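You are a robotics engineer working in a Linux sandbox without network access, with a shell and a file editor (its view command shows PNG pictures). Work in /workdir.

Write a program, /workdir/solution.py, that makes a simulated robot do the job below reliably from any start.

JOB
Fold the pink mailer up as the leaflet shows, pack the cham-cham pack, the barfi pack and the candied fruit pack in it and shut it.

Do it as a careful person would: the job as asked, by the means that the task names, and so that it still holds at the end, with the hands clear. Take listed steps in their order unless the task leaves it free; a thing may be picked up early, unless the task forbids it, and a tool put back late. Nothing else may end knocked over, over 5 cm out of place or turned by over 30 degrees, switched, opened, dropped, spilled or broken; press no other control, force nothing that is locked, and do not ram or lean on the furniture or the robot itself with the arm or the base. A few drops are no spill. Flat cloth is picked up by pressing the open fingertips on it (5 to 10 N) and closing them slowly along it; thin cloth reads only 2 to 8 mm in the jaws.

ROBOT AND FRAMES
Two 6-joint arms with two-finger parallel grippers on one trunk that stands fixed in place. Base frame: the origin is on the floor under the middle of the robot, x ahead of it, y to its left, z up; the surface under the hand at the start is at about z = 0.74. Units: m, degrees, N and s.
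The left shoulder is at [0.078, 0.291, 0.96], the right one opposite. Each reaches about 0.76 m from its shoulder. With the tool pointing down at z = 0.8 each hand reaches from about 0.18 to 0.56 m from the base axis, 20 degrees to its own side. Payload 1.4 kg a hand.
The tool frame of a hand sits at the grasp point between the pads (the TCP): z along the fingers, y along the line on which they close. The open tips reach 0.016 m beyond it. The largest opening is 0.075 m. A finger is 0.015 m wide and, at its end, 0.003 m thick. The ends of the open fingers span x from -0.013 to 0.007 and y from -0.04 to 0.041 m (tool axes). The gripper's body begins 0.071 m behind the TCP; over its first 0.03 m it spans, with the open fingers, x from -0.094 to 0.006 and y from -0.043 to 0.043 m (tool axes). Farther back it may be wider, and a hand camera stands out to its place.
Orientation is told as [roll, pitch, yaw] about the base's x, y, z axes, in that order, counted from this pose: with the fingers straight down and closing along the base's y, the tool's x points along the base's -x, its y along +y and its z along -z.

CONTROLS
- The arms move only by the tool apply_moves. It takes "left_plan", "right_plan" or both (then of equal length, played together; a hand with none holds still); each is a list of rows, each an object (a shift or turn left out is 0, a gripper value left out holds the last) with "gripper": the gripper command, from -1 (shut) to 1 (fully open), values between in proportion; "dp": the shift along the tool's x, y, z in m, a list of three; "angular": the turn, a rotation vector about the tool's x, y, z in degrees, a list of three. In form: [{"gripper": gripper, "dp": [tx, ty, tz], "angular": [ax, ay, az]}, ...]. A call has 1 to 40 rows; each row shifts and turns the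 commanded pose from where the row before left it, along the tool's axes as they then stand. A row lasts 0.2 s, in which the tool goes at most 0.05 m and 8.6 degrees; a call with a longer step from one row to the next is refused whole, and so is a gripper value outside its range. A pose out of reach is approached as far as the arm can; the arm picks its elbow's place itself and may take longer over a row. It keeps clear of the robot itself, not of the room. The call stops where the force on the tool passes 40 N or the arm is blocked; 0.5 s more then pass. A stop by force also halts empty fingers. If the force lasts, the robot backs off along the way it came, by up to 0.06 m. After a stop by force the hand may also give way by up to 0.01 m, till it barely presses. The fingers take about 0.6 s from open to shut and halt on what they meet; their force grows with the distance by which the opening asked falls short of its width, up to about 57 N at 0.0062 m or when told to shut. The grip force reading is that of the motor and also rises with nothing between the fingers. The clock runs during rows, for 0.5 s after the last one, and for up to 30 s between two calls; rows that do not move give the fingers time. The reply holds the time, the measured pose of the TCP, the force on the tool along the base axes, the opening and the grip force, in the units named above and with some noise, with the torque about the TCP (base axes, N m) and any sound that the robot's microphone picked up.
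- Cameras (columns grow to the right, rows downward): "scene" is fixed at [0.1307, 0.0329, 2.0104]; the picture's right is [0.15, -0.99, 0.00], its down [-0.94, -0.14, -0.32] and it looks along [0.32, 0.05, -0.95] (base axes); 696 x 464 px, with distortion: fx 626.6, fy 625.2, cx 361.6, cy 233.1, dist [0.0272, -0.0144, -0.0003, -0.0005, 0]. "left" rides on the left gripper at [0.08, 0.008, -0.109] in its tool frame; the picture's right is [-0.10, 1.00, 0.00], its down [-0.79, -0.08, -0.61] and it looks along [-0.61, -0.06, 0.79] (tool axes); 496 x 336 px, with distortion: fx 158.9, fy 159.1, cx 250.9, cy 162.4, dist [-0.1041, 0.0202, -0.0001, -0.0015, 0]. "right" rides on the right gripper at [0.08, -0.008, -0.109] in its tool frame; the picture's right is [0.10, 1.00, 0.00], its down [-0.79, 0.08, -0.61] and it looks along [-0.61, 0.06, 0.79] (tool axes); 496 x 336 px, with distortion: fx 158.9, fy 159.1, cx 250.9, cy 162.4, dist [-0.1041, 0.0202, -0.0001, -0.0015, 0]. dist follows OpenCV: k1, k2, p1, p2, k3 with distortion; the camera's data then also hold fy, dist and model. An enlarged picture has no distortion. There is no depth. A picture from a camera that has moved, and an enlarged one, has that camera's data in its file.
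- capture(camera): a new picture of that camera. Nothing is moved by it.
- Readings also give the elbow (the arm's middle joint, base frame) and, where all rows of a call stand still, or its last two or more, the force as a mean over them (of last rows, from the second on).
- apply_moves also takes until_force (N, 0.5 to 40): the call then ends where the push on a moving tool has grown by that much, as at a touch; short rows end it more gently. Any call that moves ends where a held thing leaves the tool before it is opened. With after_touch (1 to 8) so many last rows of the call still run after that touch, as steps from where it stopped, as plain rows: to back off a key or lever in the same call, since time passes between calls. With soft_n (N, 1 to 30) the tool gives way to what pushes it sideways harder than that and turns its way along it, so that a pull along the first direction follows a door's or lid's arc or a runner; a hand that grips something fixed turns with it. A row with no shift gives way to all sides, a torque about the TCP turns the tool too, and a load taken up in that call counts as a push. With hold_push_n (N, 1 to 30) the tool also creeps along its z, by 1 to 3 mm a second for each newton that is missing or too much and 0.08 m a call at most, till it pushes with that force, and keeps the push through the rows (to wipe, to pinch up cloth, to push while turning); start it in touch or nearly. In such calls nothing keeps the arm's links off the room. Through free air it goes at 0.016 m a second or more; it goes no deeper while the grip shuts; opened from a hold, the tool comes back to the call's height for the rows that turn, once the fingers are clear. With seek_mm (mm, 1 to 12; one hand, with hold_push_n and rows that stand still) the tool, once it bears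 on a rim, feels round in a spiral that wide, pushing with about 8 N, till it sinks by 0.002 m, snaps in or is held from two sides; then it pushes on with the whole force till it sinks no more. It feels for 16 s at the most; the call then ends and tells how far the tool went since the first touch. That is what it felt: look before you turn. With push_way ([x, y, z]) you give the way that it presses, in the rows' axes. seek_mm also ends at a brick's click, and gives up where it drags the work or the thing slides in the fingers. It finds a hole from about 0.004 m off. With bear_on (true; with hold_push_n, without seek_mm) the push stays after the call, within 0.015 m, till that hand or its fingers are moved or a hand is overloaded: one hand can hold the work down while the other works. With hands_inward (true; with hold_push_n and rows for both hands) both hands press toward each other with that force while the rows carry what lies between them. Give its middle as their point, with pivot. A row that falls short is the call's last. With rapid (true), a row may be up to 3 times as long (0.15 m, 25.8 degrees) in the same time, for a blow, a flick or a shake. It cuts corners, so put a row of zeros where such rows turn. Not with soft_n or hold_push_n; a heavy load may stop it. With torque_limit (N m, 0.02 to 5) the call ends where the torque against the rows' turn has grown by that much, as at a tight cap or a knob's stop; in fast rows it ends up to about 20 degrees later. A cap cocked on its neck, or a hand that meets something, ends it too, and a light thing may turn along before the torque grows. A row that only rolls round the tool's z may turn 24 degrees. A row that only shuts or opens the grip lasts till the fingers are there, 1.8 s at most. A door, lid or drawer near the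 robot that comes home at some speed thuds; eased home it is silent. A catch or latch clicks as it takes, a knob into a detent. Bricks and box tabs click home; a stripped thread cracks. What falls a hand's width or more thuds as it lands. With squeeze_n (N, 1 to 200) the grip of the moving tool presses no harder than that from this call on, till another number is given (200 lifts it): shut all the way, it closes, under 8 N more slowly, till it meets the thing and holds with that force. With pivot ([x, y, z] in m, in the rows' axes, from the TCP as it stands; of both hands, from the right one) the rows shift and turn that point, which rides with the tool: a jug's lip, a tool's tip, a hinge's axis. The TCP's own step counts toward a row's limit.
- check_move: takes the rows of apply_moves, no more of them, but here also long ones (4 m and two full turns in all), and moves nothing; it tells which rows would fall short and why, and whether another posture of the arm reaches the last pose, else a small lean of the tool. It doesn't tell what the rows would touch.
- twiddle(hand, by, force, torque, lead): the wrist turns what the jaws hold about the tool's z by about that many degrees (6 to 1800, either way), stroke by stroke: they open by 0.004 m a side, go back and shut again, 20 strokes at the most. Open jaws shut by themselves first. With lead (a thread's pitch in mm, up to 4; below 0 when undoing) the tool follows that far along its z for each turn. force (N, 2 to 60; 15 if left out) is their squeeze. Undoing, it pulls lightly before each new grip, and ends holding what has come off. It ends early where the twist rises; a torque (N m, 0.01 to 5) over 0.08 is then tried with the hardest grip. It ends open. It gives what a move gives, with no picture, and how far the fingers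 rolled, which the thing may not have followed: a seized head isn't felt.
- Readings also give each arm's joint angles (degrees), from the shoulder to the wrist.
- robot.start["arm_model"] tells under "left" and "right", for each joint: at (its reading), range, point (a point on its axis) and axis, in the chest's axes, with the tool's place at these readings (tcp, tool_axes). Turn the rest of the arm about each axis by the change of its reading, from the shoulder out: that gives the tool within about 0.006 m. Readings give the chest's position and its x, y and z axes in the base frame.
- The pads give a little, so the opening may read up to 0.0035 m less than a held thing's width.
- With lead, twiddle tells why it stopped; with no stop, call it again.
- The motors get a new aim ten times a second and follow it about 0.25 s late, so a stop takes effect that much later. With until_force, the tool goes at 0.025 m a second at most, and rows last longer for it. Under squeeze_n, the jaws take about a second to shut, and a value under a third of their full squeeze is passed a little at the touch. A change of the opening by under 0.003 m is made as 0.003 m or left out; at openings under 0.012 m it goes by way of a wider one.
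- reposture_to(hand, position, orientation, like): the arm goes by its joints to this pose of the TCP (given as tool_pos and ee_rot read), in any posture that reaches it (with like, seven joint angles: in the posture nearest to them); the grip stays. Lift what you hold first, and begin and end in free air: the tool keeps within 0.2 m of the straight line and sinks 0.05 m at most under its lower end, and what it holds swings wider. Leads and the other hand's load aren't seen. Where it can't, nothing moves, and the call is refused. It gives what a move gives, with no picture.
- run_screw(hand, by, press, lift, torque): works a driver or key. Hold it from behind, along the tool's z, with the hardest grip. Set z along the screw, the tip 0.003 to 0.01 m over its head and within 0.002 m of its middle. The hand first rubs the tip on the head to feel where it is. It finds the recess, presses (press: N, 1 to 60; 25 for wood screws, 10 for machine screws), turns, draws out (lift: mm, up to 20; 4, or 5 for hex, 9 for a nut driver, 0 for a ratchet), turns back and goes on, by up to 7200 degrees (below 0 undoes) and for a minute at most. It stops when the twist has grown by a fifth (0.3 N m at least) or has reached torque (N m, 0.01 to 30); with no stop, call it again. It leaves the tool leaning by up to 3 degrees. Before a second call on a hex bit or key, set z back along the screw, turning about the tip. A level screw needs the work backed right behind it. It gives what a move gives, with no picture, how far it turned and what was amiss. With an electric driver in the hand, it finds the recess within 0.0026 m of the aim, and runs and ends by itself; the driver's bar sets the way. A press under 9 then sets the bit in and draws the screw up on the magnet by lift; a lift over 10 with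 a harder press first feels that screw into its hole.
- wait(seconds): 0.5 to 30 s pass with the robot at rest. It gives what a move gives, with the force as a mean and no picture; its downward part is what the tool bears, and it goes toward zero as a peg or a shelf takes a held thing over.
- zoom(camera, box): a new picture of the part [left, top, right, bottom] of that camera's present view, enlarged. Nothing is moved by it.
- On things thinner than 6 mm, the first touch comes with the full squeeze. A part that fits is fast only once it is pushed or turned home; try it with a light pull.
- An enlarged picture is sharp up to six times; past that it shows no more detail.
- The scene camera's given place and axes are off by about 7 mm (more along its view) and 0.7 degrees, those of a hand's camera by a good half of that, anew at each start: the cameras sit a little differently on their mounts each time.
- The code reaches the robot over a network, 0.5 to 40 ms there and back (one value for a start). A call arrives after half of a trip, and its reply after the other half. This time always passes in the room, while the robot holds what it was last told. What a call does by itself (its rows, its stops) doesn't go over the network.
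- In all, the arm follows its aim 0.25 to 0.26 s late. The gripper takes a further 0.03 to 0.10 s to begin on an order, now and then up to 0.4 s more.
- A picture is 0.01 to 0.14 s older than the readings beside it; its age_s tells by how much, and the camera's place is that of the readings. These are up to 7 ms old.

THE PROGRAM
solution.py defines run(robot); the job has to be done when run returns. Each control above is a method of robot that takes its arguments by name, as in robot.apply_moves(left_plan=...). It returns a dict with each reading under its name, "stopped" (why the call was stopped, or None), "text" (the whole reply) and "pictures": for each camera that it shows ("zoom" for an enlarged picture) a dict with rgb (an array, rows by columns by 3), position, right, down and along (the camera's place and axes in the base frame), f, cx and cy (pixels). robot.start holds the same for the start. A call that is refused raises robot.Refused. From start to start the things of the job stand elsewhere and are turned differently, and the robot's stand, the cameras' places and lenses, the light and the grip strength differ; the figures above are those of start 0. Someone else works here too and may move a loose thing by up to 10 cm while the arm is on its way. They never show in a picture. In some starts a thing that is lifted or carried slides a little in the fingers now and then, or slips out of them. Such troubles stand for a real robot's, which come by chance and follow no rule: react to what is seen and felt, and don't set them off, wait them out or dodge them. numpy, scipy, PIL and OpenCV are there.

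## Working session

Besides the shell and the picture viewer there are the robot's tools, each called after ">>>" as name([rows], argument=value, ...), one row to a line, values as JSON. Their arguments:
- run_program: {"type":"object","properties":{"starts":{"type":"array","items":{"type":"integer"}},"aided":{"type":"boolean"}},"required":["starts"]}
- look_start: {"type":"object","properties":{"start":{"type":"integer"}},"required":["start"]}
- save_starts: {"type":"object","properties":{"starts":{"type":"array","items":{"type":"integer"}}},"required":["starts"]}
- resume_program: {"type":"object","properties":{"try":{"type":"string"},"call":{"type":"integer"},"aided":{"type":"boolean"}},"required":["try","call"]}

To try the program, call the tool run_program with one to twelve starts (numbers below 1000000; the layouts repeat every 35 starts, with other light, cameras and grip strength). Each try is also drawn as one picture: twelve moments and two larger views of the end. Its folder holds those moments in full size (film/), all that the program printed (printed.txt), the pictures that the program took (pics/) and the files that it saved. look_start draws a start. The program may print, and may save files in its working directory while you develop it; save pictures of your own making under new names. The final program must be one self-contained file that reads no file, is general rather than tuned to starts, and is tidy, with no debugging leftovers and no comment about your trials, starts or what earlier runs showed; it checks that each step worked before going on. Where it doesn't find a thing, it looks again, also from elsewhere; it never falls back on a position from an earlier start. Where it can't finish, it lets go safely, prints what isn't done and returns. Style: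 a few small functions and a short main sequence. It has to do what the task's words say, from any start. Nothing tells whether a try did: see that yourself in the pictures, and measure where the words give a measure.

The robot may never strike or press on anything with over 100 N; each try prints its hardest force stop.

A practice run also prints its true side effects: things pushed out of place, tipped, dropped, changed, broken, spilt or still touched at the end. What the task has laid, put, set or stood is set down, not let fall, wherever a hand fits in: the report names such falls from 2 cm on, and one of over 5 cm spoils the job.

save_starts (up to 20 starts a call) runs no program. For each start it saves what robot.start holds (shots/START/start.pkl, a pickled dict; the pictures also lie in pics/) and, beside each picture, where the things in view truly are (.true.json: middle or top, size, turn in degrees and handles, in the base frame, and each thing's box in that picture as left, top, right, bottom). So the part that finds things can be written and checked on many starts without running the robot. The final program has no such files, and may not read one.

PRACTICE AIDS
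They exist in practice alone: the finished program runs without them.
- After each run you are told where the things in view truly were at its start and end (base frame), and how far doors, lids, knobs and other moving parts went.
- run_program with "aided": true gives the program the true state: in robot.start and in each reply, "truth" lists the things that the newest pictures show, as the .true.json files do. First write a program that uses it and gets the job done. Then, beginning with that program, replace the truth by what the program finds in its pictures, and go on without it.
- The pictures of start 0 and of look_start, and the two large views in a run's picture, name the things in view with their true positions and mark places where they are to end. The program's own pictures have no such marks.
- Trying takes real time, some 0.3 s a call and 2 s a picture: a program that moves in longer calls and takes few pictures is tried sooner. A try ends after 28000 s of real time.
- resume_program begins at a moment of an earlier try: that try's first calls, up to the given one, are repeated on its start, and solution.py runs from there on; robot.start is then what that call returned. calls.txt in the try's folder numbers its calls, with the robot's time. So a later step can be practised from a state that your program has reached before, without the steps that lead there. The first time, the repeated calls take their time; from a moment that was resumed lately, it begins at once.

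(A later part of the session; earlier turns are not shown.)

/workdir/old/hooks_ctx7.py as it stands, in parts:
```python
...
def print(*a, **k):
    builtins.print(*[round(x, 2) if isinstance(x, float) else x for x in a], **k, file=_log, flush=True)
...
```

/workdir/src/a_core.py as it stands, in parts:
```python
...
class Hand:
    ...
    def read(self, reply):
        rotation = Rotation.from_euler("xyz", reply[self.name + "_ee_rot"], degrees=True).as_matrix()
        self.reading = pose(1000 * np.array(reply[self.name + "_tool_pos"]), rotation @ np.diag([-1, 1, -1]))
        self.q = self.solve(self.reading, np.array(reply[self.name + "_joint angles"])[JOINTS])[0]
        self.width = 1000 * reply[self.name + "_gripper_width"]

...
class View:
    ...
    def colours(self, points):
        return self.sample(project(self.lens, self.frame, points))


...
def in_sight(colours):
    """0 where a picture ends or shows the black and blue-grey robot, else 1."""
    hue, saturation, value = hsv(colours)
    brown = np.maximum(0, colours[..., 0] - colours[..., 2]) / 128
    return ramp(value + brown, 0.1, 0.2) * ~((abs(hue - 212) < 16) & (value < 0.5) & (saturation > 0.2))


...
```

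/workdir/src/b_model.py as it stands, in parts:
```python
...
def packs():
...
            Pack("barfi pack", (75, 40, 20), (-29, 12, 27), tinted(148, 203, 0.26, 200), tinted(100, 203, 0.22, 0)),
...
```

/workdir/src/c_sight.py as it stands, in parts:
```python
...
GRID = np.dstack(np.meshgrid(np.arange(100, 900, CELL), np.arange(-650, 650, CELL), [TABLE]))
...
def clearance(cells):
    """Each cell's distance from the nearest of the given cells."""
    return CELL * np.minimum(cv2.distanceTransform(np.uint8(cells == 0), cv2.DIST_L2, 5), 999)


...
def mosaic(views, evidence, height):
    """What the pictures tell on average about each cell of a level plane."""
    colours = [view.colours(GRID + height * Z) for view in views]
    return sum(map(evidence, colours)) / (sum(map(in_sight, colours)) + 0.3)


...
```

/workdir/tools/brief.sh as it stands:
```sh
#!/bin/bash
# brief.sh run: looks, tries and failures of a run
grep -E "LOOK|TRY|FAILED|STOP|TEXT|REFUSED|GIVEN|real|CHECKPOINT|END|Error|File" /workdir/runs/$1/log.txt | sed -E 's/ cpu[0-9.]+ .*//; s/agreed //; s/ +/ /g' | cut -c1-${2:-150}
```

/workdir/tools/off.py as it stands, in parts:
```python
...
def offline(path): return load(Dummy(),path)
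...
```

```bash
cd /workdir && cat dev/hooks.py; tools/brief.sh 076_start39 170 | tail -50
```

```text
# ---- dev hooks
import pickle, json, time, os, builtins, traceback, sys
np.set_printoptions(precision=1, suppress=True, linewidth=200)
_log = open('log.txt', 'w') if 'NOLOG' not in globals() else None
def log(*a, **k):
    builtins.print(*[round(float(x), 2) if isinstance(x, (float, np.floating)) else x for x in a], **k, file=_log, flush=True)
SHORT = {'front wall': 'F', 'back wall': 'B', 'lid': 'L', 'tuck flap': 'T'}
NAMES = {'front wall': 'front', 'back wall': 'back', 'lid': 'lid', 'tuck flap': 'flap'}
for _s, _k in (('left', -1), ('right', 1)):
    for _n, _m, _c in (('front ear', 'front ear', 'fe'), ('back ear', 'back ear', 'be'), ('lid wing', 'wing', 'w'), ('outer wall', 'outer', 'o'), ('wall top', 'top', 't'), ('inner wall', 'inner', 'i')):
        NAMES[f'{_s} {_n}'] = (_m, _k); SHORT[f'{_s} {_n}'] = _s[0] + _c
KEY = {NAMES[n]: SHORT[n] for n in NAMES}
class G: work = None; spy = None; shift = np.eye(4); looks = 0; first = {}
class Spy:
    """counts calls, keeps truth"""
    def __init__(s, robot, n=0):
        s._r = robot; s.start = robot.start; s.Refused = robot.Refused; s.n = n; s.truth = {}; s.fresh = {}; s.clock = 0; s.force = {}; s.note(robot.start); G.spy = s
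    def note(s, r):
        if r.get('truth'): s.fresh = {t['name'].replace('pink mailer ', ''): t for t in r['truth']}; s.truth.update(s.fresh)
        s.clock = r.get('clock', s.clock)
        for h in ('left', 'right'): s.force[h] = np.array(r.get(h + '_ft_force', s.force.get(h, np.zeros(3))))
        if r.get('stopped'): log('  STOP', s.n, r['stopped'][:200])
        for line in r.get('text', '').split('\n'):
            if any(w in line.lower() for w in ('sound', 'click', 'thud', 'short', 'heard')): log('  TEXT', s.n, line[:260])
    def __getattr__(s, name):
        if name.startswith('_'): raise AttributeError(name)
        def f(**k):
            try: r = getattr(s._r, name)(**k)
            except s.Refused as e:
                log('  REFUSED', s.n, str(e)[:300]); raise
            s.n += 1; s.note(r); return r
        return f
def true_frame(t): return on_table(t['centre'][0]*1000, t['centre'][1]*1000, t['yaw'])
def tbox(t=None, f=None):
    t, f = t or G.spy.truth, f or t or G.spy.fresh
    if 'pink mailer' not in t: return None
    m = t['pink mailer']; yaw = [m['yaw']]
    for n, off in (('back wall', 0), ('front wall', 180), ('right outer wall', -90), ('left outer wall', 90)):
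        if n in f and 'pink mailer' in f: yaw.append(m['yaw'] + wrap(np.degrees(np.arctan2(f[n]['axis'][1], f[n]['axis'][0])) - off - m['yaw']))
    return Box(G.shift @ on_table(m['centre'][0]*1000, m['centre'][1]*1000, np.mean(yaw)), {NAMES[n]: v['now'] for n, v in t.items() if n in NAMES})
def diff(a, b, m=360): e = inverse(b) @ a; return np.r_[e[:2, 3], (angle_of(e) + m/2) % m - m/2]
def xy(f): return f'[{f[0,3]:.0f} {f[1,3]:.0f} y{angle_of(f):.0f}]'
def angs(b): return ' '.join(f'{KEY[n]}{a:.0f}' for n, a in b.angles.items() if n in KEY and abs(a) > 0.6)
def tr():
    b = tbox()
    if b is None: return ''
    m = G.spy.truth['pink mailer']
    return f"{xy(b.frame)}{'' if m['tilt'] == 0 else ' t%d' % m['tilt']} " + angs(b)
def tpacks():
    b = tbox(); out = ''
    for n, t in G.spy.truth.items():
        if 'pack' in n:
            p = place(G.shift, np.array(t['centre']) * 1000); l = place(inverse(b.frame), p)
            out += f" {n[:4]}" + (f"in{l.round()}y{wrap(t['yaw'] - angle_of(b.frame)):.0f}" if abs(l[0]) < 90 and abs(l[1]) < 60 else f"{p.round()}y{t['yaw']:.0f}") + (f"t{t['tilt']}" if t['tilt'] else '')
    return out
def caller():
    f = sys._getframe(2)
    while f.f_code.co_name in ('travel', 'grip', 'back_off', 'both', '<genexpr>', '<dictcomp>', '_move'): f = f.f_back
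    return f'{f.f_code.co_name}:{f.f_lineno}'
_move0 = Rig.move
def _move(rig, plans, *a, **k):
    try: return _move0(rig, plans, *a, **k)
    finally:
        if G.work is not None:
            out = f'#{G.spy.n} t{G.spy.clock:.0f} {caller()} '; box = (tbox() or G.work.box).frame
            for h in plans:
                p = h.tips()[:3, 3]; e = p - h.tips(h.goal)[:3, 3]
                out += f'{h.name[0]}{place(inverse(box), p).round().astype(int).tolist()} e{(e @ box[:3, :3]).round().astype(int).tolist()} r{gap(h.tips(), h.tips(h.goal))[1]:.0f} w{h.width:.1f} '.replace(',', '')
            log(out + '| ' + tr())
Rig.move = _move
def pack_view(v):
    return v.lens, cv2.imencode('.jpg', v.rgb, [1, 96, cv2.IMWRITE_JPEG_SAMPLING_FACTOR, cv2.IMWRITE_JPEG_SAMPLING_FACTOR_444])[1], v.hand.name, v.q, v.frame, v.hand.gain
def unpack_view(lens, jpg, name, q, frame, gain):
    import types
    v = View(dict(lens, rgb=cv2.imdecode(jpg, 1)), types.SimpleNamespace(name=name, q=q, tips=lambda q: frame, mount=np.eye(4), gain=gain)); v.name = name; return v
_view0 = View.__init__
def _view(v, picture, *a):
    _view0(v, picture, *a); v.rgb = np.ascontiguousarray(np.asarray(picture['rgb'])[..., :3]).astype(np.uint8)
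View.__init__ = _view
def dump(kind, views, **more):
    if _log is None: return
    pickle.dump(dict(views=[pack_view(v) for v in views], truth=G.spy.truth, fresh=G.spy.fresh, shift=G.shift, **more), open(f'{kind}_{G.spy.n:03d}.pkl', 'wb'))
def undump(path):
    d = pickle.load(open(path, 'rb')); d['views'] = [unpack_view(*v) for v in d['views'] if v[2] != 'scene']; return d
_fit0 = fit_box
def fit_box(views, box, names=(), *a, **k):
    t0 = time.process_time(); found, agreed = _fit0(views, box, names, *a, **k)
    if _log:
        b = tbox(); dump('look', views, frame=box.frame, angles=box.angles, names=names)
        log(f'LOOK #{G.spy.n} agreed {agreed:.2f} {xy(found.frame)} moved', diff(found.frame, box.frame), *(['err', diff(found.frame, b.frame)] if b else []),
            *[f'{KEY[n]}{found.angles[n]:.0f}' + (f'/{b.angles[n]:.0f}' if b else '') for n in names], f'cpu{time.process_time() - t0:.1f}', tpacks() if b else '')
    return found, agreed
_fitp0 = fit_pack
def fit_pack(views, pack, frame, *a, **k):
    found, agreed = _fitp0(views, pack, frame, *a, **k)
    if _log:
        t = G.spy.truth.get(pack.name)
        if len(views) < 10: dump('pack', views, frame=frame, name=pack.name)
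        log(f'PACK #{G.spy.n} {pack.name[:5]} agreed {agreed:.2f} {xy(found)}', *(['err', diff(found, G.shift @ true_frame(t), 90)] if t else []))
    return found, agreed
_attempt0 = Work.attempt
def _attempt(work, action, *a, **k):
    def logged(*a):
        try: return action(*a)
        except Exception as e: log('FAILED', action.__name__, type(e).__name__, str(e)[:200]); raise
    log('TRY', action.__name__, *[x.name if hasattr(x, 'name') else xy(x) if getattr(x, 'shape', 0) == (4, 4) else x for x in a[:2]])
    return _attempt0(work, logged, *a, **k)
Work.attempt = _attempt
_cal0 = calibrate
def calibrate(rig):
    blank, views = _cal0(rig)
    if _log:
        if 'pink mailer' in G.spy.truth: G.shift = np.eye(4); G.shift = blank @ inverse(tbox().frame)
        log('CAL', xy(blank), 'shift', diff(G.shift @ on_table(400, 0, 0), on_table(400, 0, 0)), 't', G.spy.clock, [h.offsets for h in rig.hands])
    return blank, views
def save(work, tag):
    rig = work.rig
    d = {k: v for k, v in work.__dict__.items() if k not in ('rig', 'box', 'loose', 'views', 'packed')}
    pk = lambda ps: [{k: v for k, v in p.__dict__.items() if k not in ('colour', 'shaded')} for p in ps]
    pickle.dump(dict(n=G.spy.n, truth=G.spy.truth, shift=G.shift, hands=[h.__dict__ for h in rig.hands], rig={k: v for k, v in rig.__dict__.items() if k not in ('left', 'right', 'hands', 'robot')},
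                     work=d, box=(work.box.frame, work.box.angles), loose=pk(work.loose), views=[pack_view(v) for v in work.views]), open(f'ck_{tag}.pkl', 'wb'))
    log('CHECKPOINT', tag, 'call', G.spy.n, 't', G.spy.clock, f'cpu{time.process_time():.0f}')
def load_rig(robot, d):
    rig = Rig.__new__(Rig); rig.__dict__.update(d['rig']); rig.hands = (Hand.__new__(Hand), Hand.__new__(Hand))
    for h, v in zip(rig.hands, d['hands']): h.__dict__.update(v); h.gain = v.get('gain', d['rig'].get('gains', {}).get(h.name, 1))
    rig.left, rig.right = rig.hands; rig.robot = Spy(robot, d['n']); rig.robot.truth = dict(d['truth'], **rig.robot.truth); G.shift = d['shift']
    return rig
def load(robot, path):
    d = pickle.load(open('/workdir/runs/' + path, 'rb'))
    work = Work.__new__(Work); work.__dict__.update(d['work']); work.rig = load_rig(robot, d); work.box = Box(*d['box']); work.views = [unpack_view(*v) for v in d['views'] if v[2] != 'scene']
    work.loose = []
    if 'edge' in d['work']: work.brink = GRID[..., 0] <= work.edge + 10
    for p in packs():
        for v in d['loose']:
            if v['name'] == p.name: p.frame = v['frame']; work.loose.append(p)
    G.work = work
    return work
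def sites(work): return f'edge {GRID[0,work.brink[0],0].max()-10} front {xy(work.front_site)} ear {xy(work.ear_site)} tray {xy(work.tray_site)} turn {work.turning_centre[:2].round()}'
RESUME, UNTIL = None, None
def run(robot):
    t0 = time.time(); names = [s.__name__ for s in STEPS]; steps = list(STEPS); rig = None
    try:
        if RESUME:
            work = load(robot, f'{RESUME[0]}/ck_{RESUME[1]}.pkl'); steps = steps[names.index(RESUME[1]):]; rig = work.rig
        else:
            rig = Rig(Spy(robot)); G.work = work = Work(rig)
        log('SITES', sites(work))
        for step in steps:
            save(work, step.__name__)
            if step.__name__ == UNTIL: break
            step(work)
        log('END', G.spy.clock, tr(), tpacks() if tbox() else '')
    except (Failed, robot.Refused) as e:
        log('GIVEN UP', G.spy.n, e, '|', ' > '.join(f'{f.name}:{f.lineno}' for f in traceback.extract_tb(e.__traceback__))); release(rig); print('given up:', e)
    except Exception: log(traceback.format_exc()); print('crash')
    log('real', time.time() - t0, 'cpu', time.process_time())
TRY push_front
LOOK #77 0.97 [427 -2 y-84] moved [-1. 0.2 0. ] err [ 0.6 2.9 -0.3] F84/83
CHECKPOINT fold_ears call 77 t 151.4 cpu14
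TRY carry [385 0 y-90]
LOOK #86 0.97 [387 1 y-90] moved [-0.5 1.8 0.2] err [ 1.4 0.9 -0.2]
TRY pry right (133.5, 74)
LOOK #95 0.97 [387 5 y-90] moved [-5. 0. 0.] err [-0.6 2. -0.2] rbe4/10
TRY push_back_ear 1
LOOK #105 0.97 [387 4 y-90] moved [1.5 0.2 0. ] err [ 0.9 2.2 -0.2] rbe102/96
TRY pry left (-133.5, 74)
LOOK #114 0.97 [387 2 y-90] moved [ 2.5 0. -0.1] err [ 0.4 2.1 -0.4] lbe10/12
TRY push_back_ear -1
LOOK #124 0.97 [387 1 y-90] moved [0.5 0.2 0. ] err [ 0.9 2.4 -0.4] lbe99/99
TRY turn_front_ear 1
LOOK #136 0.97 [389 1 y-89] moved [0.2 2.2 1.1] err [ 0.2 1.6 -0.3] rfe94/92
TRY turn_front_ear -1
LOOK #148 0.98 [393 2 y-90] moved [-1.3 3.5 -1.5] err [-0.1 2.1 -0. ] lfe94/92
CHECKPOINT fold_right_side call 148 t 347.8 cpu18
TRY raise_back
LOOK #167 0.97 [400 -1 y-90] moved [ 2.8 2. -0.2] err [ 2.1 2. -0.3] B87/86
TRY roll_side 1 [408 87 y-180]
 TEXT 181 heard: click
LOOK #188 0.95 [402 -2 y-89] moved [0.7 1.7 1.2] err [2. 1.7 0.1] B88/87 ro96/90
CHECKPOINT fold_left_side call 191 t 435.6 cpu20
TRY roll_side -1 [413 -87 y-179]
 TEXT 208 heard: click
LOOK #215 0.94 [402 -6 y-89] moved [ 4. 0.2 -0.2] err [ 2. 0.9 -0.1] B90/87 lo88/90
LOOK #221 0.94 [403 -4 y-89] moved [-1.2 0.8 0.5] err [0.7 1.7 0.4]
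CHECKPOINT pack_all call 221 t 497.9 cpu21
TRY put_in cham-cham pack
LOOK #233 0.74 [399 -5 y-88] moved [ 0.5 -4. 0.2] err [2.2 1.7 0.3]
LOOK #236 0.68 [400 -4 y-89] moved [-0.2 -2.2 0. ] err [1.5 3.4 0.1]
TRY put_in barfi pack
FAILED put_in Failed there is no room to grip the barfi pack
LOOK #248 0.75 [397 -4 y-89] moved [-0.5 -3. 0. ] err [1. 0.4 0.1]
LOOK #251 0.68 [400 -4 y-89] moved [-0.5 -0.5 0. ] err [1. 2.9 0.1]
TRY put_in barfi pack
FAILED put_in Failed there is no room to grip the barfi pack
LOOK #261 0.75 [397 -4 y-88] moved [ 0. -3. 0.2] err [ 1. -0.1 0.3]
LOOK #264 0.68 [400 -3 y-89] moved [-0.5 -0. -0.1] err [ 0.5 2.9 -0.1]
TRY put_in barfi pack
FAILED put_in Failed there is no room to grip the barfi pack
LOOK #274 0.75 [397 -4 y-89] moved [ 0.5 -2.8 0.2] err [1. 0.2 0.2]
LOOK #277 0.68 [400 -4 y-89] moved [1. 0. 0.] err [ 1.5 2.9 -0.1]
TRY put_in barfi pack
FAILED put_in Failed there is no room to grip the barfi pack
LOOK #287 0.75 [397 -4 y-89] moved [-0.7 -2.5 0.2] err [0.7 0.4 0.2]
LOOK #290 0.69 [399 -3 y-89] moved [-1.2 -0.5 0. ] err [ 0.2 2.4 -0.1]
GIVEN UP 290 the barfi pack could not be put in | run:1911 > pack_all:1248
real 716.63 cpu 33.69
```

```bash
cd /workdir && head -40 runs/076_start39/log.txt | cut -c1-220; grep -n "PACK\|SITES" runs/076_start39/log.txt | cut -c1-200 | head -40; ls runs/076_start39 | head -80
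```

```text
CAL [418 -27 y-66] shift [ 3.6 10.4  1.6] t 37.4 [array([-1.2, -0.5,  1.5, -0.4,  0.5,  0.9]), array([ 1. , -0. , -0.2, -3.3, -2. , -1.7])]
PACK #30 cham- agreed 0.84 [377 -318 y34] err [ 0.5 -0.5  0.9]
PACK #30 cham- agreed 0.87 [377 -317 y33] err [ 0.1  0.1 -0.1]
PACK #30 barfi agreed 0.52 [588 624 y-177] err [415.5  62.8  19.4]
PACK #30 barfi agreed -0.08 [541 441 y-170] err [226.2  56.   26.4]
PACK #30 candi agreed 0.79 [520 -335 y140] err [-0.6  0.1 -0.6]
PACK #30 candi agreed 0.58 [520 -336 y142] err [-1.  -0.3  0.9]
SITES edge 285.0 front [430 0 y-86] ear [385 0 y-90] tray [405 0 y-90] turn [340.   3.]
CHECKPOINT make_room call 30 t 37.4 cpu11
CHECKPOINT fold_front call 30 t 37.4 cpu11
#31 t46 look:899 l[-156 104 229] e[0 0 -1] r0 w0.0 r[155 -36 229] e[0 -3 -1] r0 w0.0 | [418 -27 y-66] 
LOOK #33 agreed 0.96 [420 -28 y-66] moved [1.8 2.  0.2] err [1.8 2.  0.1] cpu0.2  cham[ 377. -318.  752.]y31 barf[531. 208. 750.]y72 cand[ 520. -335.  750.]y49
TRY drag
#34 t51 slide:995 l[-100 76 24] e[1 -2 0] r0 w0.0 r[136 21 25] e[-2 1 0] r0 w0.0 | [418 -27 y-66] 
#35 t53 slide:996 l[-101 75 5] e[0 -3 0] r0 w0.0 r[136 20 5] e[-2 0 0] r0 w0.0 | [418 -27 y-66] 
#36 t56 slide:997 l[-104 86 5] e[-1 -1 0] r0 w0.0 r[130 14 5] e[-2 -3 0] r1 w0.0 | [425 -3 y-83] 
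#37 t58 slide:999 l[-102 88 56] e[1 1 1] r1 w0.0 r[130 18 53] e[-2 1 -1] r0 w0.0 | [425 -3 y-83] 
#38 t62 look:899 l[-170 61 232] e[0 1 2] r0 w0.0 r[169 22 231] e[1 2 1] r0 w0.0 | [425 -3 y-83] 
LOOK #40 agreed 0.97 [429 -3 y-84] moved [ 3.  -1.2  2.5] err [ 0.5  3.9 -0.2] cpu0.3  cham[ 377. -318.  752.]y31 barf[531. 208. 750.]y72 cand[ 520. -335.  750.]y49
TRY pry_front
#41 t66 pry:1325 r[43 -76 29] e[-2 -1 2] r0 w75.1 | [425 -3 y-83] 
#42 t69 pry:1326 r[49 -85 -2] e[4 -10 -4] r3 w74.5 | [425 -3 y-83] 
#43 t71 pry:1328 r[49 -81 -2] e[4 -12 -4] r3 w66.2 | [422 -3 y-83] 
#44 t74 pry:1331 r[46 -70 17] e[1 -6 0] r1 w61.8 | [423 -3 y-83] F31
#45 t77 pry:1332 r[45 -73 24] e[-1 -9 2] r2 w74.8 | [423 -3 y-83] F10
#46 t78 pry:1333 r[44 -66 77] e[-2 2 4] r1 w74.8 | [423 -3 y-83] F10
#47 t80 look:899 l[-168 60 232] e[0 -1 2] r0 w0.0 r[170 24 230] e[1 2 0] r0 w0.0 | [423 -3 y-83] F10
LOOK #49 agreed 0.97 [426 -4 y-83] moved [ 0.8 -3.5  0.1] err [ 1.4  2.4 -0. ] F4/10 cpu0.4  cham[ 377. -318.  752.]y31 barf[531. 208. 750.]y72 cand[ 520. -335.  750.]y49
TRY pry_front
#50 t84 pry:1325 r[44 -79 27] e[-3 -2 0] r0 w75.1 | [423 -3 y-83] F10
#51 t88 pry:1326 r[48 -85 -1] e[2 -8 -2] r2 w74.5 | [423 -3 y-83] F10
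#52 t89 pry:1328 r[50 -81 -1] e[3 -10 -3] r2 w64.0 | [421 -3 y-84] F10
#53 t92 pry:1331 r[46 -71 16] e[0 -5 -1] r1 w57.8 | [422 -3 y-84] F39
#54 t95 pry:1332 r[46 -78 23] e[-1 -9 2] r2 w74.8 | [424 -3 y-84] F14
#55 t96 pry:1333 r[47 -72 74] e[-1 0 1] r0 w74.8 | [424 -2 y-84] F14
#56 t99 look:899 l[-166 52 231] e[1 -3 1] r0 w0.0 r[171 19 229] e[0 1 -1] r0 w0.0 | [424 -2 y-84] F14
LOOK #58 agreed 0.97 [426 -5 y-84] moved [ 0.5  0.5 -0.2] err [2.8 1.9 0.1] F8/14 cpu0.3  cham[ 377. -318.  752.]y31 barf[531. 208. 750.]y72 cand[ 520. -335.  750.]y49
TRY pry_front
#59 t102 pry:1325 r[46 -80 30] e[-2 -2 2] r0 w74.5 | [424 -2 y-84] F14
#60 t106 pry:1326 r[52 -87 -1] e[4 -9 -4] r2 w74.0 | [424 -2 y-84] F14
2:PACK #30 cham- agreed 0.84 [377 -318 y34] err [ 0.5 -0.5  0.9]
3:PACK #30 cham- agreed 0.87 [377 -317 y33] err [ 0.1  0.1 -0.1]
4:PACK #30 barfi agreed 0.52 [588 624 y-177] err [415.5  62.8  19.4]
5:PACK #30 barfi agreed -0.08 [541 441 y-170] err [226.2  56.   26.4]
6:PACK #30 candi agreed 0.79 [520 -335 y140] err [-0.6  0.1 -0.6]
7:PACK #30 candi agreed 0.58 [520 -336 y142] err [-1.  -0.3  0.9]
8:SITES edge 285.0 front [430 0 y-86] ear [385 0 y-90] tray [405 0 y-90] turn [340.   3.]
204:PACK #223 cham- agreed 0.90 [376 -321 y32] err [-2.1 -2.7 -0.6]
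205:PACK #223 cham- agreed 0.93 [374 -322 y32] err [-4.4 -2.8 -0.1]
217:PACK #236 cham- agreed 0.71 [413 -7 y-89] err [-0.2 -4.9 -1.3]
220:PACK #238 barfi agreed 0.28 [626 618 y7] err [419.5  25.4  23.4]
221:PACK #238 barfi agreed 0.38 [605 631 y-69] err [426.7  48.6  37.4]
223:PACK #241 barfi agreed 0.49 [601 630 y83] err [424.4  52.8   9.4]
224:PACK #241 barfi agreed -0.12 [516 481 y7] err [258.   92.4  22.9]
234:PACK #251 barfi agreed -0.97 [425 20 y-88] err [-210.1   48.4   18.7]
235:PACK #251 barfi agreed 0.00 [37 617 y153] err [252.2 589.2 -10.6]
237:PACK #254 barfi agreed 0.50 [592 630 y120] err [421.9  61.4 -43.6]
238:PACK #254 barfi agreed -0.12 [516 489 y3] err [265.   93.7  19.4]
249:PACK #264 barfi agreed -0.97 [426 22 y-88] err [-207.7   48.    18.5]
250:PACK #264 barfi agreed 0.03 [-6 586 y61] err [210.7 621.9 -12.6]
252:PACK #267 barfi agreed 0.44 [589 625 y132] err [416.4  62.2 -31.1]
253:PACK #267 barfi agreed -0.12 [511 483 y-179] err [258.   97.3  17.4]
264:PACK #277 barfi agreed 0.00 [587 28 y1] err [-156.3 -104.6   17.5]
265:PACK #277 barfi agreed -0.14 [175 453 y174] err [134.3 410.9  10.4]
267:PACK #280 barfi agreed 0.45 [590 627 y130] err [418.2  61.9 -33.6]
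268:PACK #280 barfi agreed -0.12 [517 485 y3] err [261.7  92.3  19.4]
279:PACK #290 barfi agreed -0.97 [431 19 y-89] err [-209.7   42.7   17.5]
280:PACK #290 barfi agreed -0.16 [185 515 y146] err [196.9 419.5 -17.6]
calls.txt
ck_fold_ears.pkl
ck_fold_front.pkl
ck_fold_left_side.pkl
ck_fold_right_side.pkl
ck_make_room.pkl
ck_pack_all.pkl
film
film.png
log.txt
look_033.pkl
look_040.pkl
look_049.pkl
look_058.pkl
look_067.pkl
look_077.pkl
look_086.pkl
look_095.pkl
look_105.pkl
look_114.pkl
look_124.pkl
look_136.pkl
look_148.pkl
look_167.pkl
look_188.pkl
look_215.pkl
look_221.pkl
look_233.pkl
look_236.pkl
look_248.pkl
look_251.pkl
look_261.pkl
look_264.pkl
look_274.pkl
look_277.pkl
look_287.pkl
look_290.pkl
pack_223.pkl
pack_236.pkl
pack_238.pkl
pack_241.pkl
pack_251.pkl
pack_254.pkl
pack_264.pkl
pack_267.pkl
pack_277.pkl
pack_280.pkl
pack_290.pkl
pics
printed.txt
solution.py
```

```bash
cd /workdir && cat tools/off.py tools/t8.py; cat src/b_model.py; sed -n 1,152p src/c_sight.py
```

```text
# offline: exec sources, load a checkpoint without robot
NOLOG=1
import glob
exec(''.join(open(f).read() for f in sorted(glob.glob('/workdir/src/*.py')))+open('/workdir/dev/hooks.py').read())

class Dummy:
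    start={}; Refused=Exception
def offline(path): return load(Dummy(),path)
def _seg(a,b,n): return np.linspace(a,b,n)
def hand_points(w):
    P=[];tag=[]
    def add(p,t): p=np.reshape(p,(-1,3)); P.append(p); tag.extend([t]*len(p))
    for s in(1,-1):
        for z in np.arange(0,-69,-4.):
            rear=np.interp(-z,[0,50,61,68],[-5.5,-52,-70,-95]); th=np.interp(-z,[0,25,68],[2.5,6.5,24])
            for x in np.linspace(6.3,rear,int((6.3-rear)/8)+2):
                f=1 if x>-15 else 0.5
                add([[x,s*w/2,z],[x,s*(w/2+th*f),z]],'tip' if z>-13 else 'finger')
    g=lambda xs,ys,zs: np.stack(np.meshgrid(xs,ys,zs),-1)
    add(g(_seg(-96,6.5,9),_seg(-w/2-36,w/2+36,8),[-68,-78]),'carriage')
    add(g(_seg(-96,6.5,9),_seg(-42,42,7),[-78,-102]),'body')
    for z in range(-110,-200,-15): add([[-44+29*np.cos(a),29*np.sin(a),z] for a in np.arange(0,6.28,.6)],'motor')
    add(g(_seg(-15,80,9),[0],[-138]),'stick'); add(g([72,102],[-20,20],[-122,-150]),'camera')
    return np.vstack(P),np.array(tag)
def arm_points(h,q,w):
    P,t=hand_points(w); P=place(h.tips(q),P)
    _,pts,ax=h.chain(q+h.offsets); pts=place(h.base,pts); S=[];sph=np.array([[1,0,0],[-1,0,0],[0,1,0],[0,-1,0],[0,0,1],[0,0,-1]])
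    for c,r in [(pts[4]+ax[4]*d,32) for d in(-60,-30,0,25)]+[(pts[3],38)]+[(p,32) for p in _seg(pts[3],pts[2],7)]: S.append(c+r*sph)
    S=np.vstack(S); return np.vstack([P,S]),np.r_[t,['wrist']*len(S)]
def panel_gap(box,name,P):
    l=place(inverse(box.panel(name)),P); o=PANELS[name][3]; a,b=o,np.roll(o,-1,0); d=b-a
    t=np.clip(((l[:,None,:2]-a)*d).sum(-1)/(d*d).sum(-1),0,1); e=np.linalg.norm(l[:,None,:2]-a-t[...,None]*d,axis=-1).min(1)*~inside(o,l)
    return np.hypot(e,np.maximum(abs(l[:,2]-1.5)-1.5,0))
from scipy.spatial import cKDTree
def check(tag,box,items,skip=(),near=8):
    """items: {hand:(pose,w)}"""
    out=f'{tag}:'; A={}
    for h,(T,w) in items.items():
        h.range[2,0]=18
        q,m=h.joints_for(T,h.goal)
        if m>1: q,m=min((h.joints_for(T,s) for s in(h.zero,np.array([0,30,100,0,90,0.]))),key=lambda r:r[1])
        if m<1: h.goal=q
        P,t=A[h]=arm_points(h,q,w); out+=f' {h.name[0]}{q.round().astype(int).tolist()}'+(f' MISS{m:.0f}' if m>1 else '')
        body=t!='tip'; z=P[body,2]-TABLE; i=z.argmin()
        if t[body][i]!='finger' and z[i]<40: out+=f' table:{t[body][i]}{z[i]:.0f}'
        mid=(abs(P[:,1])<260)&(P[:,2]<1000)
        if P[mid,0].min()<190: out+=f' trunk x{P[mid,0].min():.0f}'
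        for n in PANELS:
            if n in skip: continue
            d=panel_gap(box,n,P[body]); i=d.argmin()
            if d[i]<near: out+=f' {n}:{t[body][i]}{d[i]:.0f}'
    if len(A)==2:
        (P,t),(Q,u)=A.values(); d,j=cKDTree(Q).query(P); i=d.argmin(); out+=f' hands {t[i]}/{u[j[i]]} {d[i]:.0f}'
    print(out.replace("'",''))
exec(open('/workdir/tools/dry.py').read())
for s in S:
    w,d=survey_work(s); w.rig.robot=DryRobot(); w.rig.clicks=0; out=''
    def set_aside_(work,pack,goal):
        global out
        c=choose_grip(work.rig,pack,[pack.frame,goal],Surroundings(work,pack,work.box),True)
        out+=f' aside {pack.name[:4]} {xy(pack.frame)}>{xy(goal)} {c[0].name[0]}{c[1:]}'; pack.frame=goal
    def pull_(work,pack,hand,path):
        global out
        out+=f' pull {pack.name[:4]} {xy(pack.frame)} {hand.name[0]} from {path[0][:3,3].round()} to {path[-1][:2,3].round()} tilt {np.degrees(np.arccos(-path[0][2,2])):.0f} cam {path[0][:3,0].round(1)} '+dry(work,lambda w:slide(w,{hand:path},2))
        pack.frame=pose(path[-1][:3,3]-path[0][:3,3]-10*unit(path[-1][:3,3]-path[0][:3,3]))@pack.frame
    set_aside,pull=set_aside_,pull_; Work.attempt=lambda w,a,*r:(a(w,*r),True)[1]
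    t=time.process_time(); make_room(w)
    print(s,f'cpu{time.process_time()-t:.0f}',out)
    w.box=Box(w.tray_site,TRAY); print('   ',[(lambda c:c and (c[0].name[0],)+c[1:])(choose_grip(w.rig,p,[p.frame],Surroundings(w,p,w.box))) for p in w.loose])


# ---------------------------------------------------------------- the mailer

def panels():
    """Name -> (parent, a point of the crease, its axis, outline) in the flat blank, parents first."""
    def both(half):
        return half + [(-u, v) for u, v in half[::-1]]

    ear = [(85, 55), (130, 55), (133.5, 59), (133.5, 92.3), (109, 106.7), (85, 107.4)]
    result = {
        "floor": (None, (0, 0), X, both([(88.3, -51.5), (88.3, 51.5)])),
        "front": ("floor", (0, -51.5), -X, both([(4, -99.6), (8.8, -103.5), (10.5, -109.3), (86, -109.3), (86, -51.5)])),
        "back": ("floor", (0, 51.5), X, both([(86, 51.5), (86, 110)])),
        "lid": ("back", (0, 109.5), X, both([(78, 110), (78, 209.5)])),
        "flap": ("lid", (0, 209), X, both([(73, 209.5), (73, 242), (70.3, 252), (63, 259.6), (53, 262.3)])),
    }
    for s in (1, -1):
        def side(outline):
            return [(s * u, v) for u, v in outline[::s]]

        result.update({
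            ("front ear", s): ("front", (s * 85, 0), -s * Y, side([(u, -v) for u, v in ear[::-1]])),
            ("back ear", s): ("back", (s * 85, 0), -s * Y, side(ear)),
            ("wing", s): ("lid", (s * 76.7, 0), -s * Y, side(
                [(78, 112.7), (93, 118), (106.5, 130), (126.5, 155.7), (126.5, 186.3), (78, 203.3)])),
            ("outer", s): ("floor", (s * 88.3, 0), -s * Y, side([(88.3, -53), (147, -53), (147, 53), (88.3, 53)])),
            ("top", s): (("outer", s), (s * 146.4, 0), -s * Y, side([(147, -49.2), (153.2, -49), (153.2, 49), (147, 49.2)])),
            ("inner", s): (("top", s), (s * 153.2, 0), -s * Y, side([(153.2, -49), (210.6, -46.3), (210.6, 46.3), (153.2, 49)])),
        })
    return {name: (parent, np.array([*point, CARD / 2]), axis, np.array(outline, float))
            for name, (parent, point, axis, outline) in result.items()}


PANELS = panels()


def inside(outline, points):
    """Which of the points lie in the polygon."""
    (ax, ay), (bx, by) = outline.T, np.roll(outline, -1, 0).T
    x, y = points[..., 0, None], points[..., 1, None]
    crossing = ((ay > y) != (by > y)) & (x < ax + (y - ay) * (bx - ax) / (by - ay + 1e-9))
    return crossing.sum(-1) % 2 == 1


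def on_blank(points):
    return np.any([inside(outline, points) for *_, outline in PANELS.values()], 0)


def rim(outline, spacing):
    """Points along a polygon's sides, clear of the corners, with their outward normals."""
    points, normals = [], []
    for a, b in zip(outline, np.roll(outline, -1, 0)):
        length = np.linalg.norm(b - a)
        if length > 6:
            along = (b - a) / length
            for t in np.linspace(2.5, length - 2.5, int(length / spacing) + 1):
                points.append([*(a + t * along), 0])
                normals.append([along[1], -along[0], 0])
    return np.array(points), np.array(normals)


def blank_rim():
    points, normals = (np.vstack(part) for part in zip(*(rim(p[3], 5) for p in PANELS.values())))
    free = ~on_blank(points + 4 * normals) & ~on_blank(points + 1.5 * normals)
    return points[free] + CARD * Z, normals[free]


BLANK_RIM = blank_rim()


def on_table(x, y, angle):
    return pose([x, y, TABLE], rot(angle * Z))


def angle_of(frame):
    return np.degrees(np.arctan2(frame[1, 0], frame[0, 0]))


class Box:
    """Where the mailer stands and how far each crease is folded."""

    def __init__(self, frame, angles=None):
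        self.frame, self.angles = frame, dict.fromkeys(PANELS, 0.0) | (angles or {})

    def bent(self, angles):
        return Box(self.frame, self.angles | angles)

    def following(self, hand):
        """The same mailer, shifted by as much as a hand that grips it stands off its aim."""
        return Box(pose((hand.tips() - hand.tips(hand.goal))[:3, 3] * [1, 1, 0]) @ self.frame, self.angles)

    def panel(self, name):
        """Pose that takes a panel from its place in the flat blank to where it is now."""
        parent, point, axis, _ = PANELS[name]
        return self.frame if parent is None else self.panel(parent) @ turn_about(point, axis * self.angles[name])

    def at(self, point, name="floor"):
        return place(self.panel(name), point)

    def way(self, vector, name="floor"):
        return self.panel(name)[:3, :3] @ np.asarray(vector, float)

    def local(self, point, name):
        """Where a point of a panel is in the mailer's frame."""
        return place(inverse(self.frame), self.at(point, name))

    def solids(self):
        """The corners of each panel."""
        frames = {None: self.frame}
        for name, (parent, point, axis, outline) in PANELS.items():
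            frames[name] = frames[parent] @ turn_about(point, axis * self.angles[name])
            yield place(frames[name], np.column_stack([outline, np.full(len(outline), CARD - 0.5)]))


def flat(frame):
    return list(Box(frame).solids())


def cuboid(frame, size):
    return place(frame, [[x, y, z] for x in (-0.5, 0.5) for y in (-0.5, 0.5) for z in (0, 1)] * np.array(size))


class Pack:
    """A pack: its size along u, v and z and its spot once packed, its colour on the table and in the mailer, its pose."""

    def __init__(self, name, size, spot, colour, shaded):
        self.name, self.size, self.spot, self.colour, self.shaded, self.frame = name, size, spot, colour, shaded, None

    def solids(self, frame=None):
        return [cuboid(self.frame if frame is None else frame, self.size)]


def packs():
    return [Pack("cham-cham pack", (100, 45, 24), (9, 13, 3), tinted(40, 75, 0.36, 35, 0.18), tinted(31, 80, 0.36, 0)),
            Pack("barfi pack", (75, 40, 20), (-29, 12, 27), tinted(148, 203, 0.26, 200), tinted(100, 203, 0.22, 0)),
            Pack("candied fruit pack", (40, 55, 20), (43, 11, 27), tinted(2, 39, 0.4, 0, 0.18), tinted(2, 30, 0.45, 0))]


# ---------------------------------------------------------------- finding things

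CELL = 5
GRID = np.dstack(np.meshgrid(np.arange(100, 900, CELL), np.arange(-650, 650, CELL), [TABLE]))


def filled(shape, point_sets):
    mask = np.zeros(shape[:2], np.uint8)
    for points in point_sets:
        cv2.fillConvexPoly(mask, cv2.convexHull(np.int32(16 * np.clip(points, -2000, 2000))), 1, shift=4)
    return mask


def clearance(cells):
    """Each cell's distance from the nearest of the given cells."""
    return CELL * np.minimum(cv2.distanceTransform(np.uint8(cells == 0), cv2.DIST_L2, 5), 999)


def footprint(solids, margin=0):
    """The cells of the table under solids or within a margin of them."""
    cells = filled(GRID.shape, [(corners - GRID[0, 0])[:, :2] / CELL for corners in solids])
    return clearance(cells) <= margin if margin else cells > 0


def cell_of(points):
    column, row = np.moveaxis(np.round((points - GRID[0, 0])[..., :2] / CELL).astype(int), -1, 0)
    return np.clip(row, 0, GRID.shape[0] - 1), np.clip(column, 0, GRID.shape[1] - 1)


def mosaic(views, evidence, height):
    """What the pictures tell on average about each cell of a level plane."""
    colours = [view.colours(GRID + height * Z) for view in views]
    return sum(map(evidence, colours)) / (sum(map(in_sight, colours)) + 0.3)


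def search(evidence, solids, angles):
    """The pose on the table in which a thing covers the evidence best, and how well; solids gives its shape."""
    best, half = (None, -np.inf), int(np.linalg.norm(np.vstack(solids(np.eye(4))), axis=1).max() / CELL) + 4
    for angle in angles:
        shape = footprint(solids(pose(GRID[half, half], rot(angle * Z))))[:2 * half + 1, :2 * half + 1]
        template = (1.4 * shape - 0.4 * (clearance(shape) <= 15)) / shape.sum()
        score = cv2.filter2D(np.float32(evidence), -1, np.float32(template), borderType=cv2.BORDER_CONSTANT)
        cell = np.unravel_index(score.argmax(), score.shape)
        best = max(best, (on_table(*GRID[cell][:2], angle), score[cell]), key=itemgetter(1))
    return best


class Window:
    """Evidence from the part of a picture round a point, redrawn without distortion."""

    def __init__(self, view, centre, radius, colour, size):
        eye = view.frame[:3, 3]
        self.frame = aim(eye, centre - eye, view.frame[:3, 0])
        self.lens = {"f": size / 2 / min(1.4, radius / np.linalg.norm(centre - eye)), "cx": size / 2, "cy": size / 2}
        rays = np.dstack(np.meshgrid(*[np.arange(size) - size / 2] * 2, [self.lens["f"]]))
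        self.colours = view.colours(place(self.frame, rays))
        self.evidence = np.float32(colour(self.colours))
        ways = rays @ self.frame[:3, :3].T
        self.ground = eye + ways * (TABLE - eye[2]) / np.minimum(ways[..., 2:], -1)

    def outline(self, solids):
        return filled(self.evidence.shape, [project(self.lens, self.frame, corners) for corners in solids])

    def score(self, solids):
        mask = self.outline(solids)
        return cv2.mean(self.evidence, mask)[0] * cv2.countNonZero(mask)


def agreement(windows, solids):
    """How much of what can be seen of the solids has the right colour, from -1 to 1."""
    seen = np.concatenate([window.evidence[window.outline(solids) > 0] for window in windows])
    return seen.sum() / (np.abs(seen).sum() + 300)


def climb(score, best, steps, rounds):
    """Values that score better than any near them, by a pattern search with halving steps."""
    top = score(best)
    for scale in 0.5 ** np.arange(rounds):
        before = None
        while before != top:
            before = top
            for move in scale * np.vstack([steps, -steps]):
                while (value := score(best + move)) > top:
                    best, top = best + move, value
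    return best


def shifted(frame, values):
    return frame @ pose([*values[:2], 0], rot(values[2] * Z))


def fit_box(views, box, names, cluttered):
    """The mailer with its pose and the named creases fitted to its outline in the pictures, and their agreement.

    Where the background is one of the cluttered cells, only a clear lilac counts in full, and maroon counts only
    once the mailer has shaded sides.
    """
    def varied(values):
        return Box(shifted(box.frame, values), box.angles | dict(zip(names, np.clip(values[3:], 0, 130))))

    def score(values):
        solids = list(varied(values).solids())
        return sum(window.score(solids) for window in windows) - 4 * np.abs(values - expected)[3:].sum()

    corners = np.vstack(list(box.solids()))
    centre = (corners.min(0) + corners.max(0)) / 2
    windows = [Window(view, centre, np.linalg.norm(corners - centre, axis=1).max() + 110, pink, 480) for view in views]
    for window in windows:
        doubtful = cluttered[cell_of(window.ground)]
        lit = np.percentile(np.r_[window.colours[(window.evidence > 0.9) & ~doubtful].mean(-1), 100], 70)
        most = np.interp(lilac(window.colours, lit), [0, 1], [0.5 if box.angles["back"] > 60 else -0.3, 1])
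        window.evidence[doubtful] = np.minimum(window.evidence, most)[doubtful]
    expected = np.array([0, 0, 0] + [box.angles[name] for name in names], float)
    steps = np.diag([4, 4, 2] + [8] * len(names))
    starts = [expected + 16 * (i * steps[0] + j * steps[1]) for i in (0, -1, 1) for j in (0, -1, 1)]
    values = climb(score, max(starts, key=score), 8 * steps[:3], 5)
    for i in range(3, len(values)):
        values = max([values] + [np.r_[values[:i], angle, values[i + 1:]] for angle in range(0, 130, 10)], key=score)
    found = varied(climb(score, values, steps, 5))
    return found, agreement(windows, list(found.solids()))


def fit_pack(views, pack, frame, colour, cover=()):
    """The pose of a pack fitted to its outline in the pictures, and their agreement; the solids in cover may hide it."""
    def score(values):
        return sum(window.score(pack.solids(shifted(frame, values))) for window in windows)

    windows = [Window(view, frame[:3, 3], 100, colour, 200) for view in views]
    for window in windows:
        plain = cv2.morphologyEx(window.evidence, cv2.MORPH_CLOSE, cv2.getStructuringElement(cv2.MORPH_ELLIPSE, (19, 19)))
        window.evidence = np.where(plain > 0, plain, window.evidence * (1 - window.outline(cover)))
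    found = shifted(frame, max((climb(score, turn * Z, np.diag([8, 8, 16]), 6) for turn in (0, 45, 90, -45)), key=score))
    halo = cuboid(found, np.add(pack.size, [70, 70, 0]))
    return found, agreement(windows, pack.solids(found)) - max(0, agreement(windows, [halo]) + 0.1)


def bare(colours):
    """1 for the colours of the table tops, with or without the window's glare, else 0."""
    hue, saturation, value = hsv(colours)
    wood = (abs(hue - 42) < 22) & (saturation > 0.09) & (saturation < 0.4) & (value > 0.42)
    green = (abs(hue - 122) < 28) & (abs(saturation - 0.34) < 0.1) & (value > 0.17)
    glare = (value > np.where((abs(hue - 215) < 35) & (saturation > 0.05), 0.45, 0.7)) & (saturation < 0.35)
    return (wood | green | glare & (pinkness(colours) < 0.06)) * in_sight(colours)


def things(views, odd):
    """Those patches of odd-looking cells that are too large or too dark to be a sheen on the table."""
    count, labels = cv2.connectedComponents(cv2.morphologyEx(np.uint8(odd), cv2.MORPH_OPEN, np.ones((5, 5))))
    brightness = mosaic(views, lambda colours: hsv(colours)[2] * in_sight(colours), 0)
    return np.isin(labels, [i for i in range(1, count) if (labels == i).sum() > 450 or brightness[labels == i].mean() < 0.45])
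```

```bash
cd /workdir && cat tools/s3.py; cat > /tmp/m39.py <<'E'
exec(open('/workdir/tools/off.py').read())
import sys
w=offline(sys.argv[1])
p=[p for p in packs() if p.name.startswith(sys.argv[2])][0]
def img(c): return np.clip(c,0,255).astype(np.uint8)[...,::-1]
cs=[v.colours(GRID+14*Z) for v in w.views]
sight=[in_sight(c) for c in cs]
m=sum(c*s[...,None] for c,s in zip(cs,sight))/(sum(sight)[...,None]+0.01)
ev=mosaic(w.views,p.colour,14)
o=np.hstack([img(m),img(np.dstack([(ev+1)*127]*3)),img(np.dstack([w.others*255,w.brink*255,(clearance(~w.others)>10)*255]))])
cv2.imwrite('/tmp/a.png',cv2.resize(o,None,fx=3,fy=3,interpolation=cv2.INTER_NEAREST))
print(len(w.views))
E
python3 /tmp/m39.py 076_start39/ck_make_room.pkl barfi
```

```text
exec(open('/workdir/tools/off.py').read())
import sys
for f in sorted(glob.glob('/workdir/runs/0[67][892]_*/ck_make_room.pkl')):
    p=f[14:]; w=offline(p); V=[v for v in w.views if v.name!='scene']; out=p[:11]+f' {len(V)}'
    for k in packs():
        t=G.shift@true_frame(G.spy.truth[k.name])
        if k.name[0:3]=='can': t=shifted(t,[0,0,90])
        cells=~(w.others&(abs(GRID[...,1])>450))&~w.brink
        ev=np.where(cells,mosaic(V,k.colour,k.size[2]*.7),-1); g,sc=search(ev,k.solids,range(0,180,12))
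        fr,a=_fitp0(V,k,g,k.colour)
        out+=f' | {k.name[:3]} {xy(t)} s{sc:.2f} a{a:.2f}'+(f' FAR{xy(g)}' if gap(g,t)[0]>25 else '')
    print(out)
18
```

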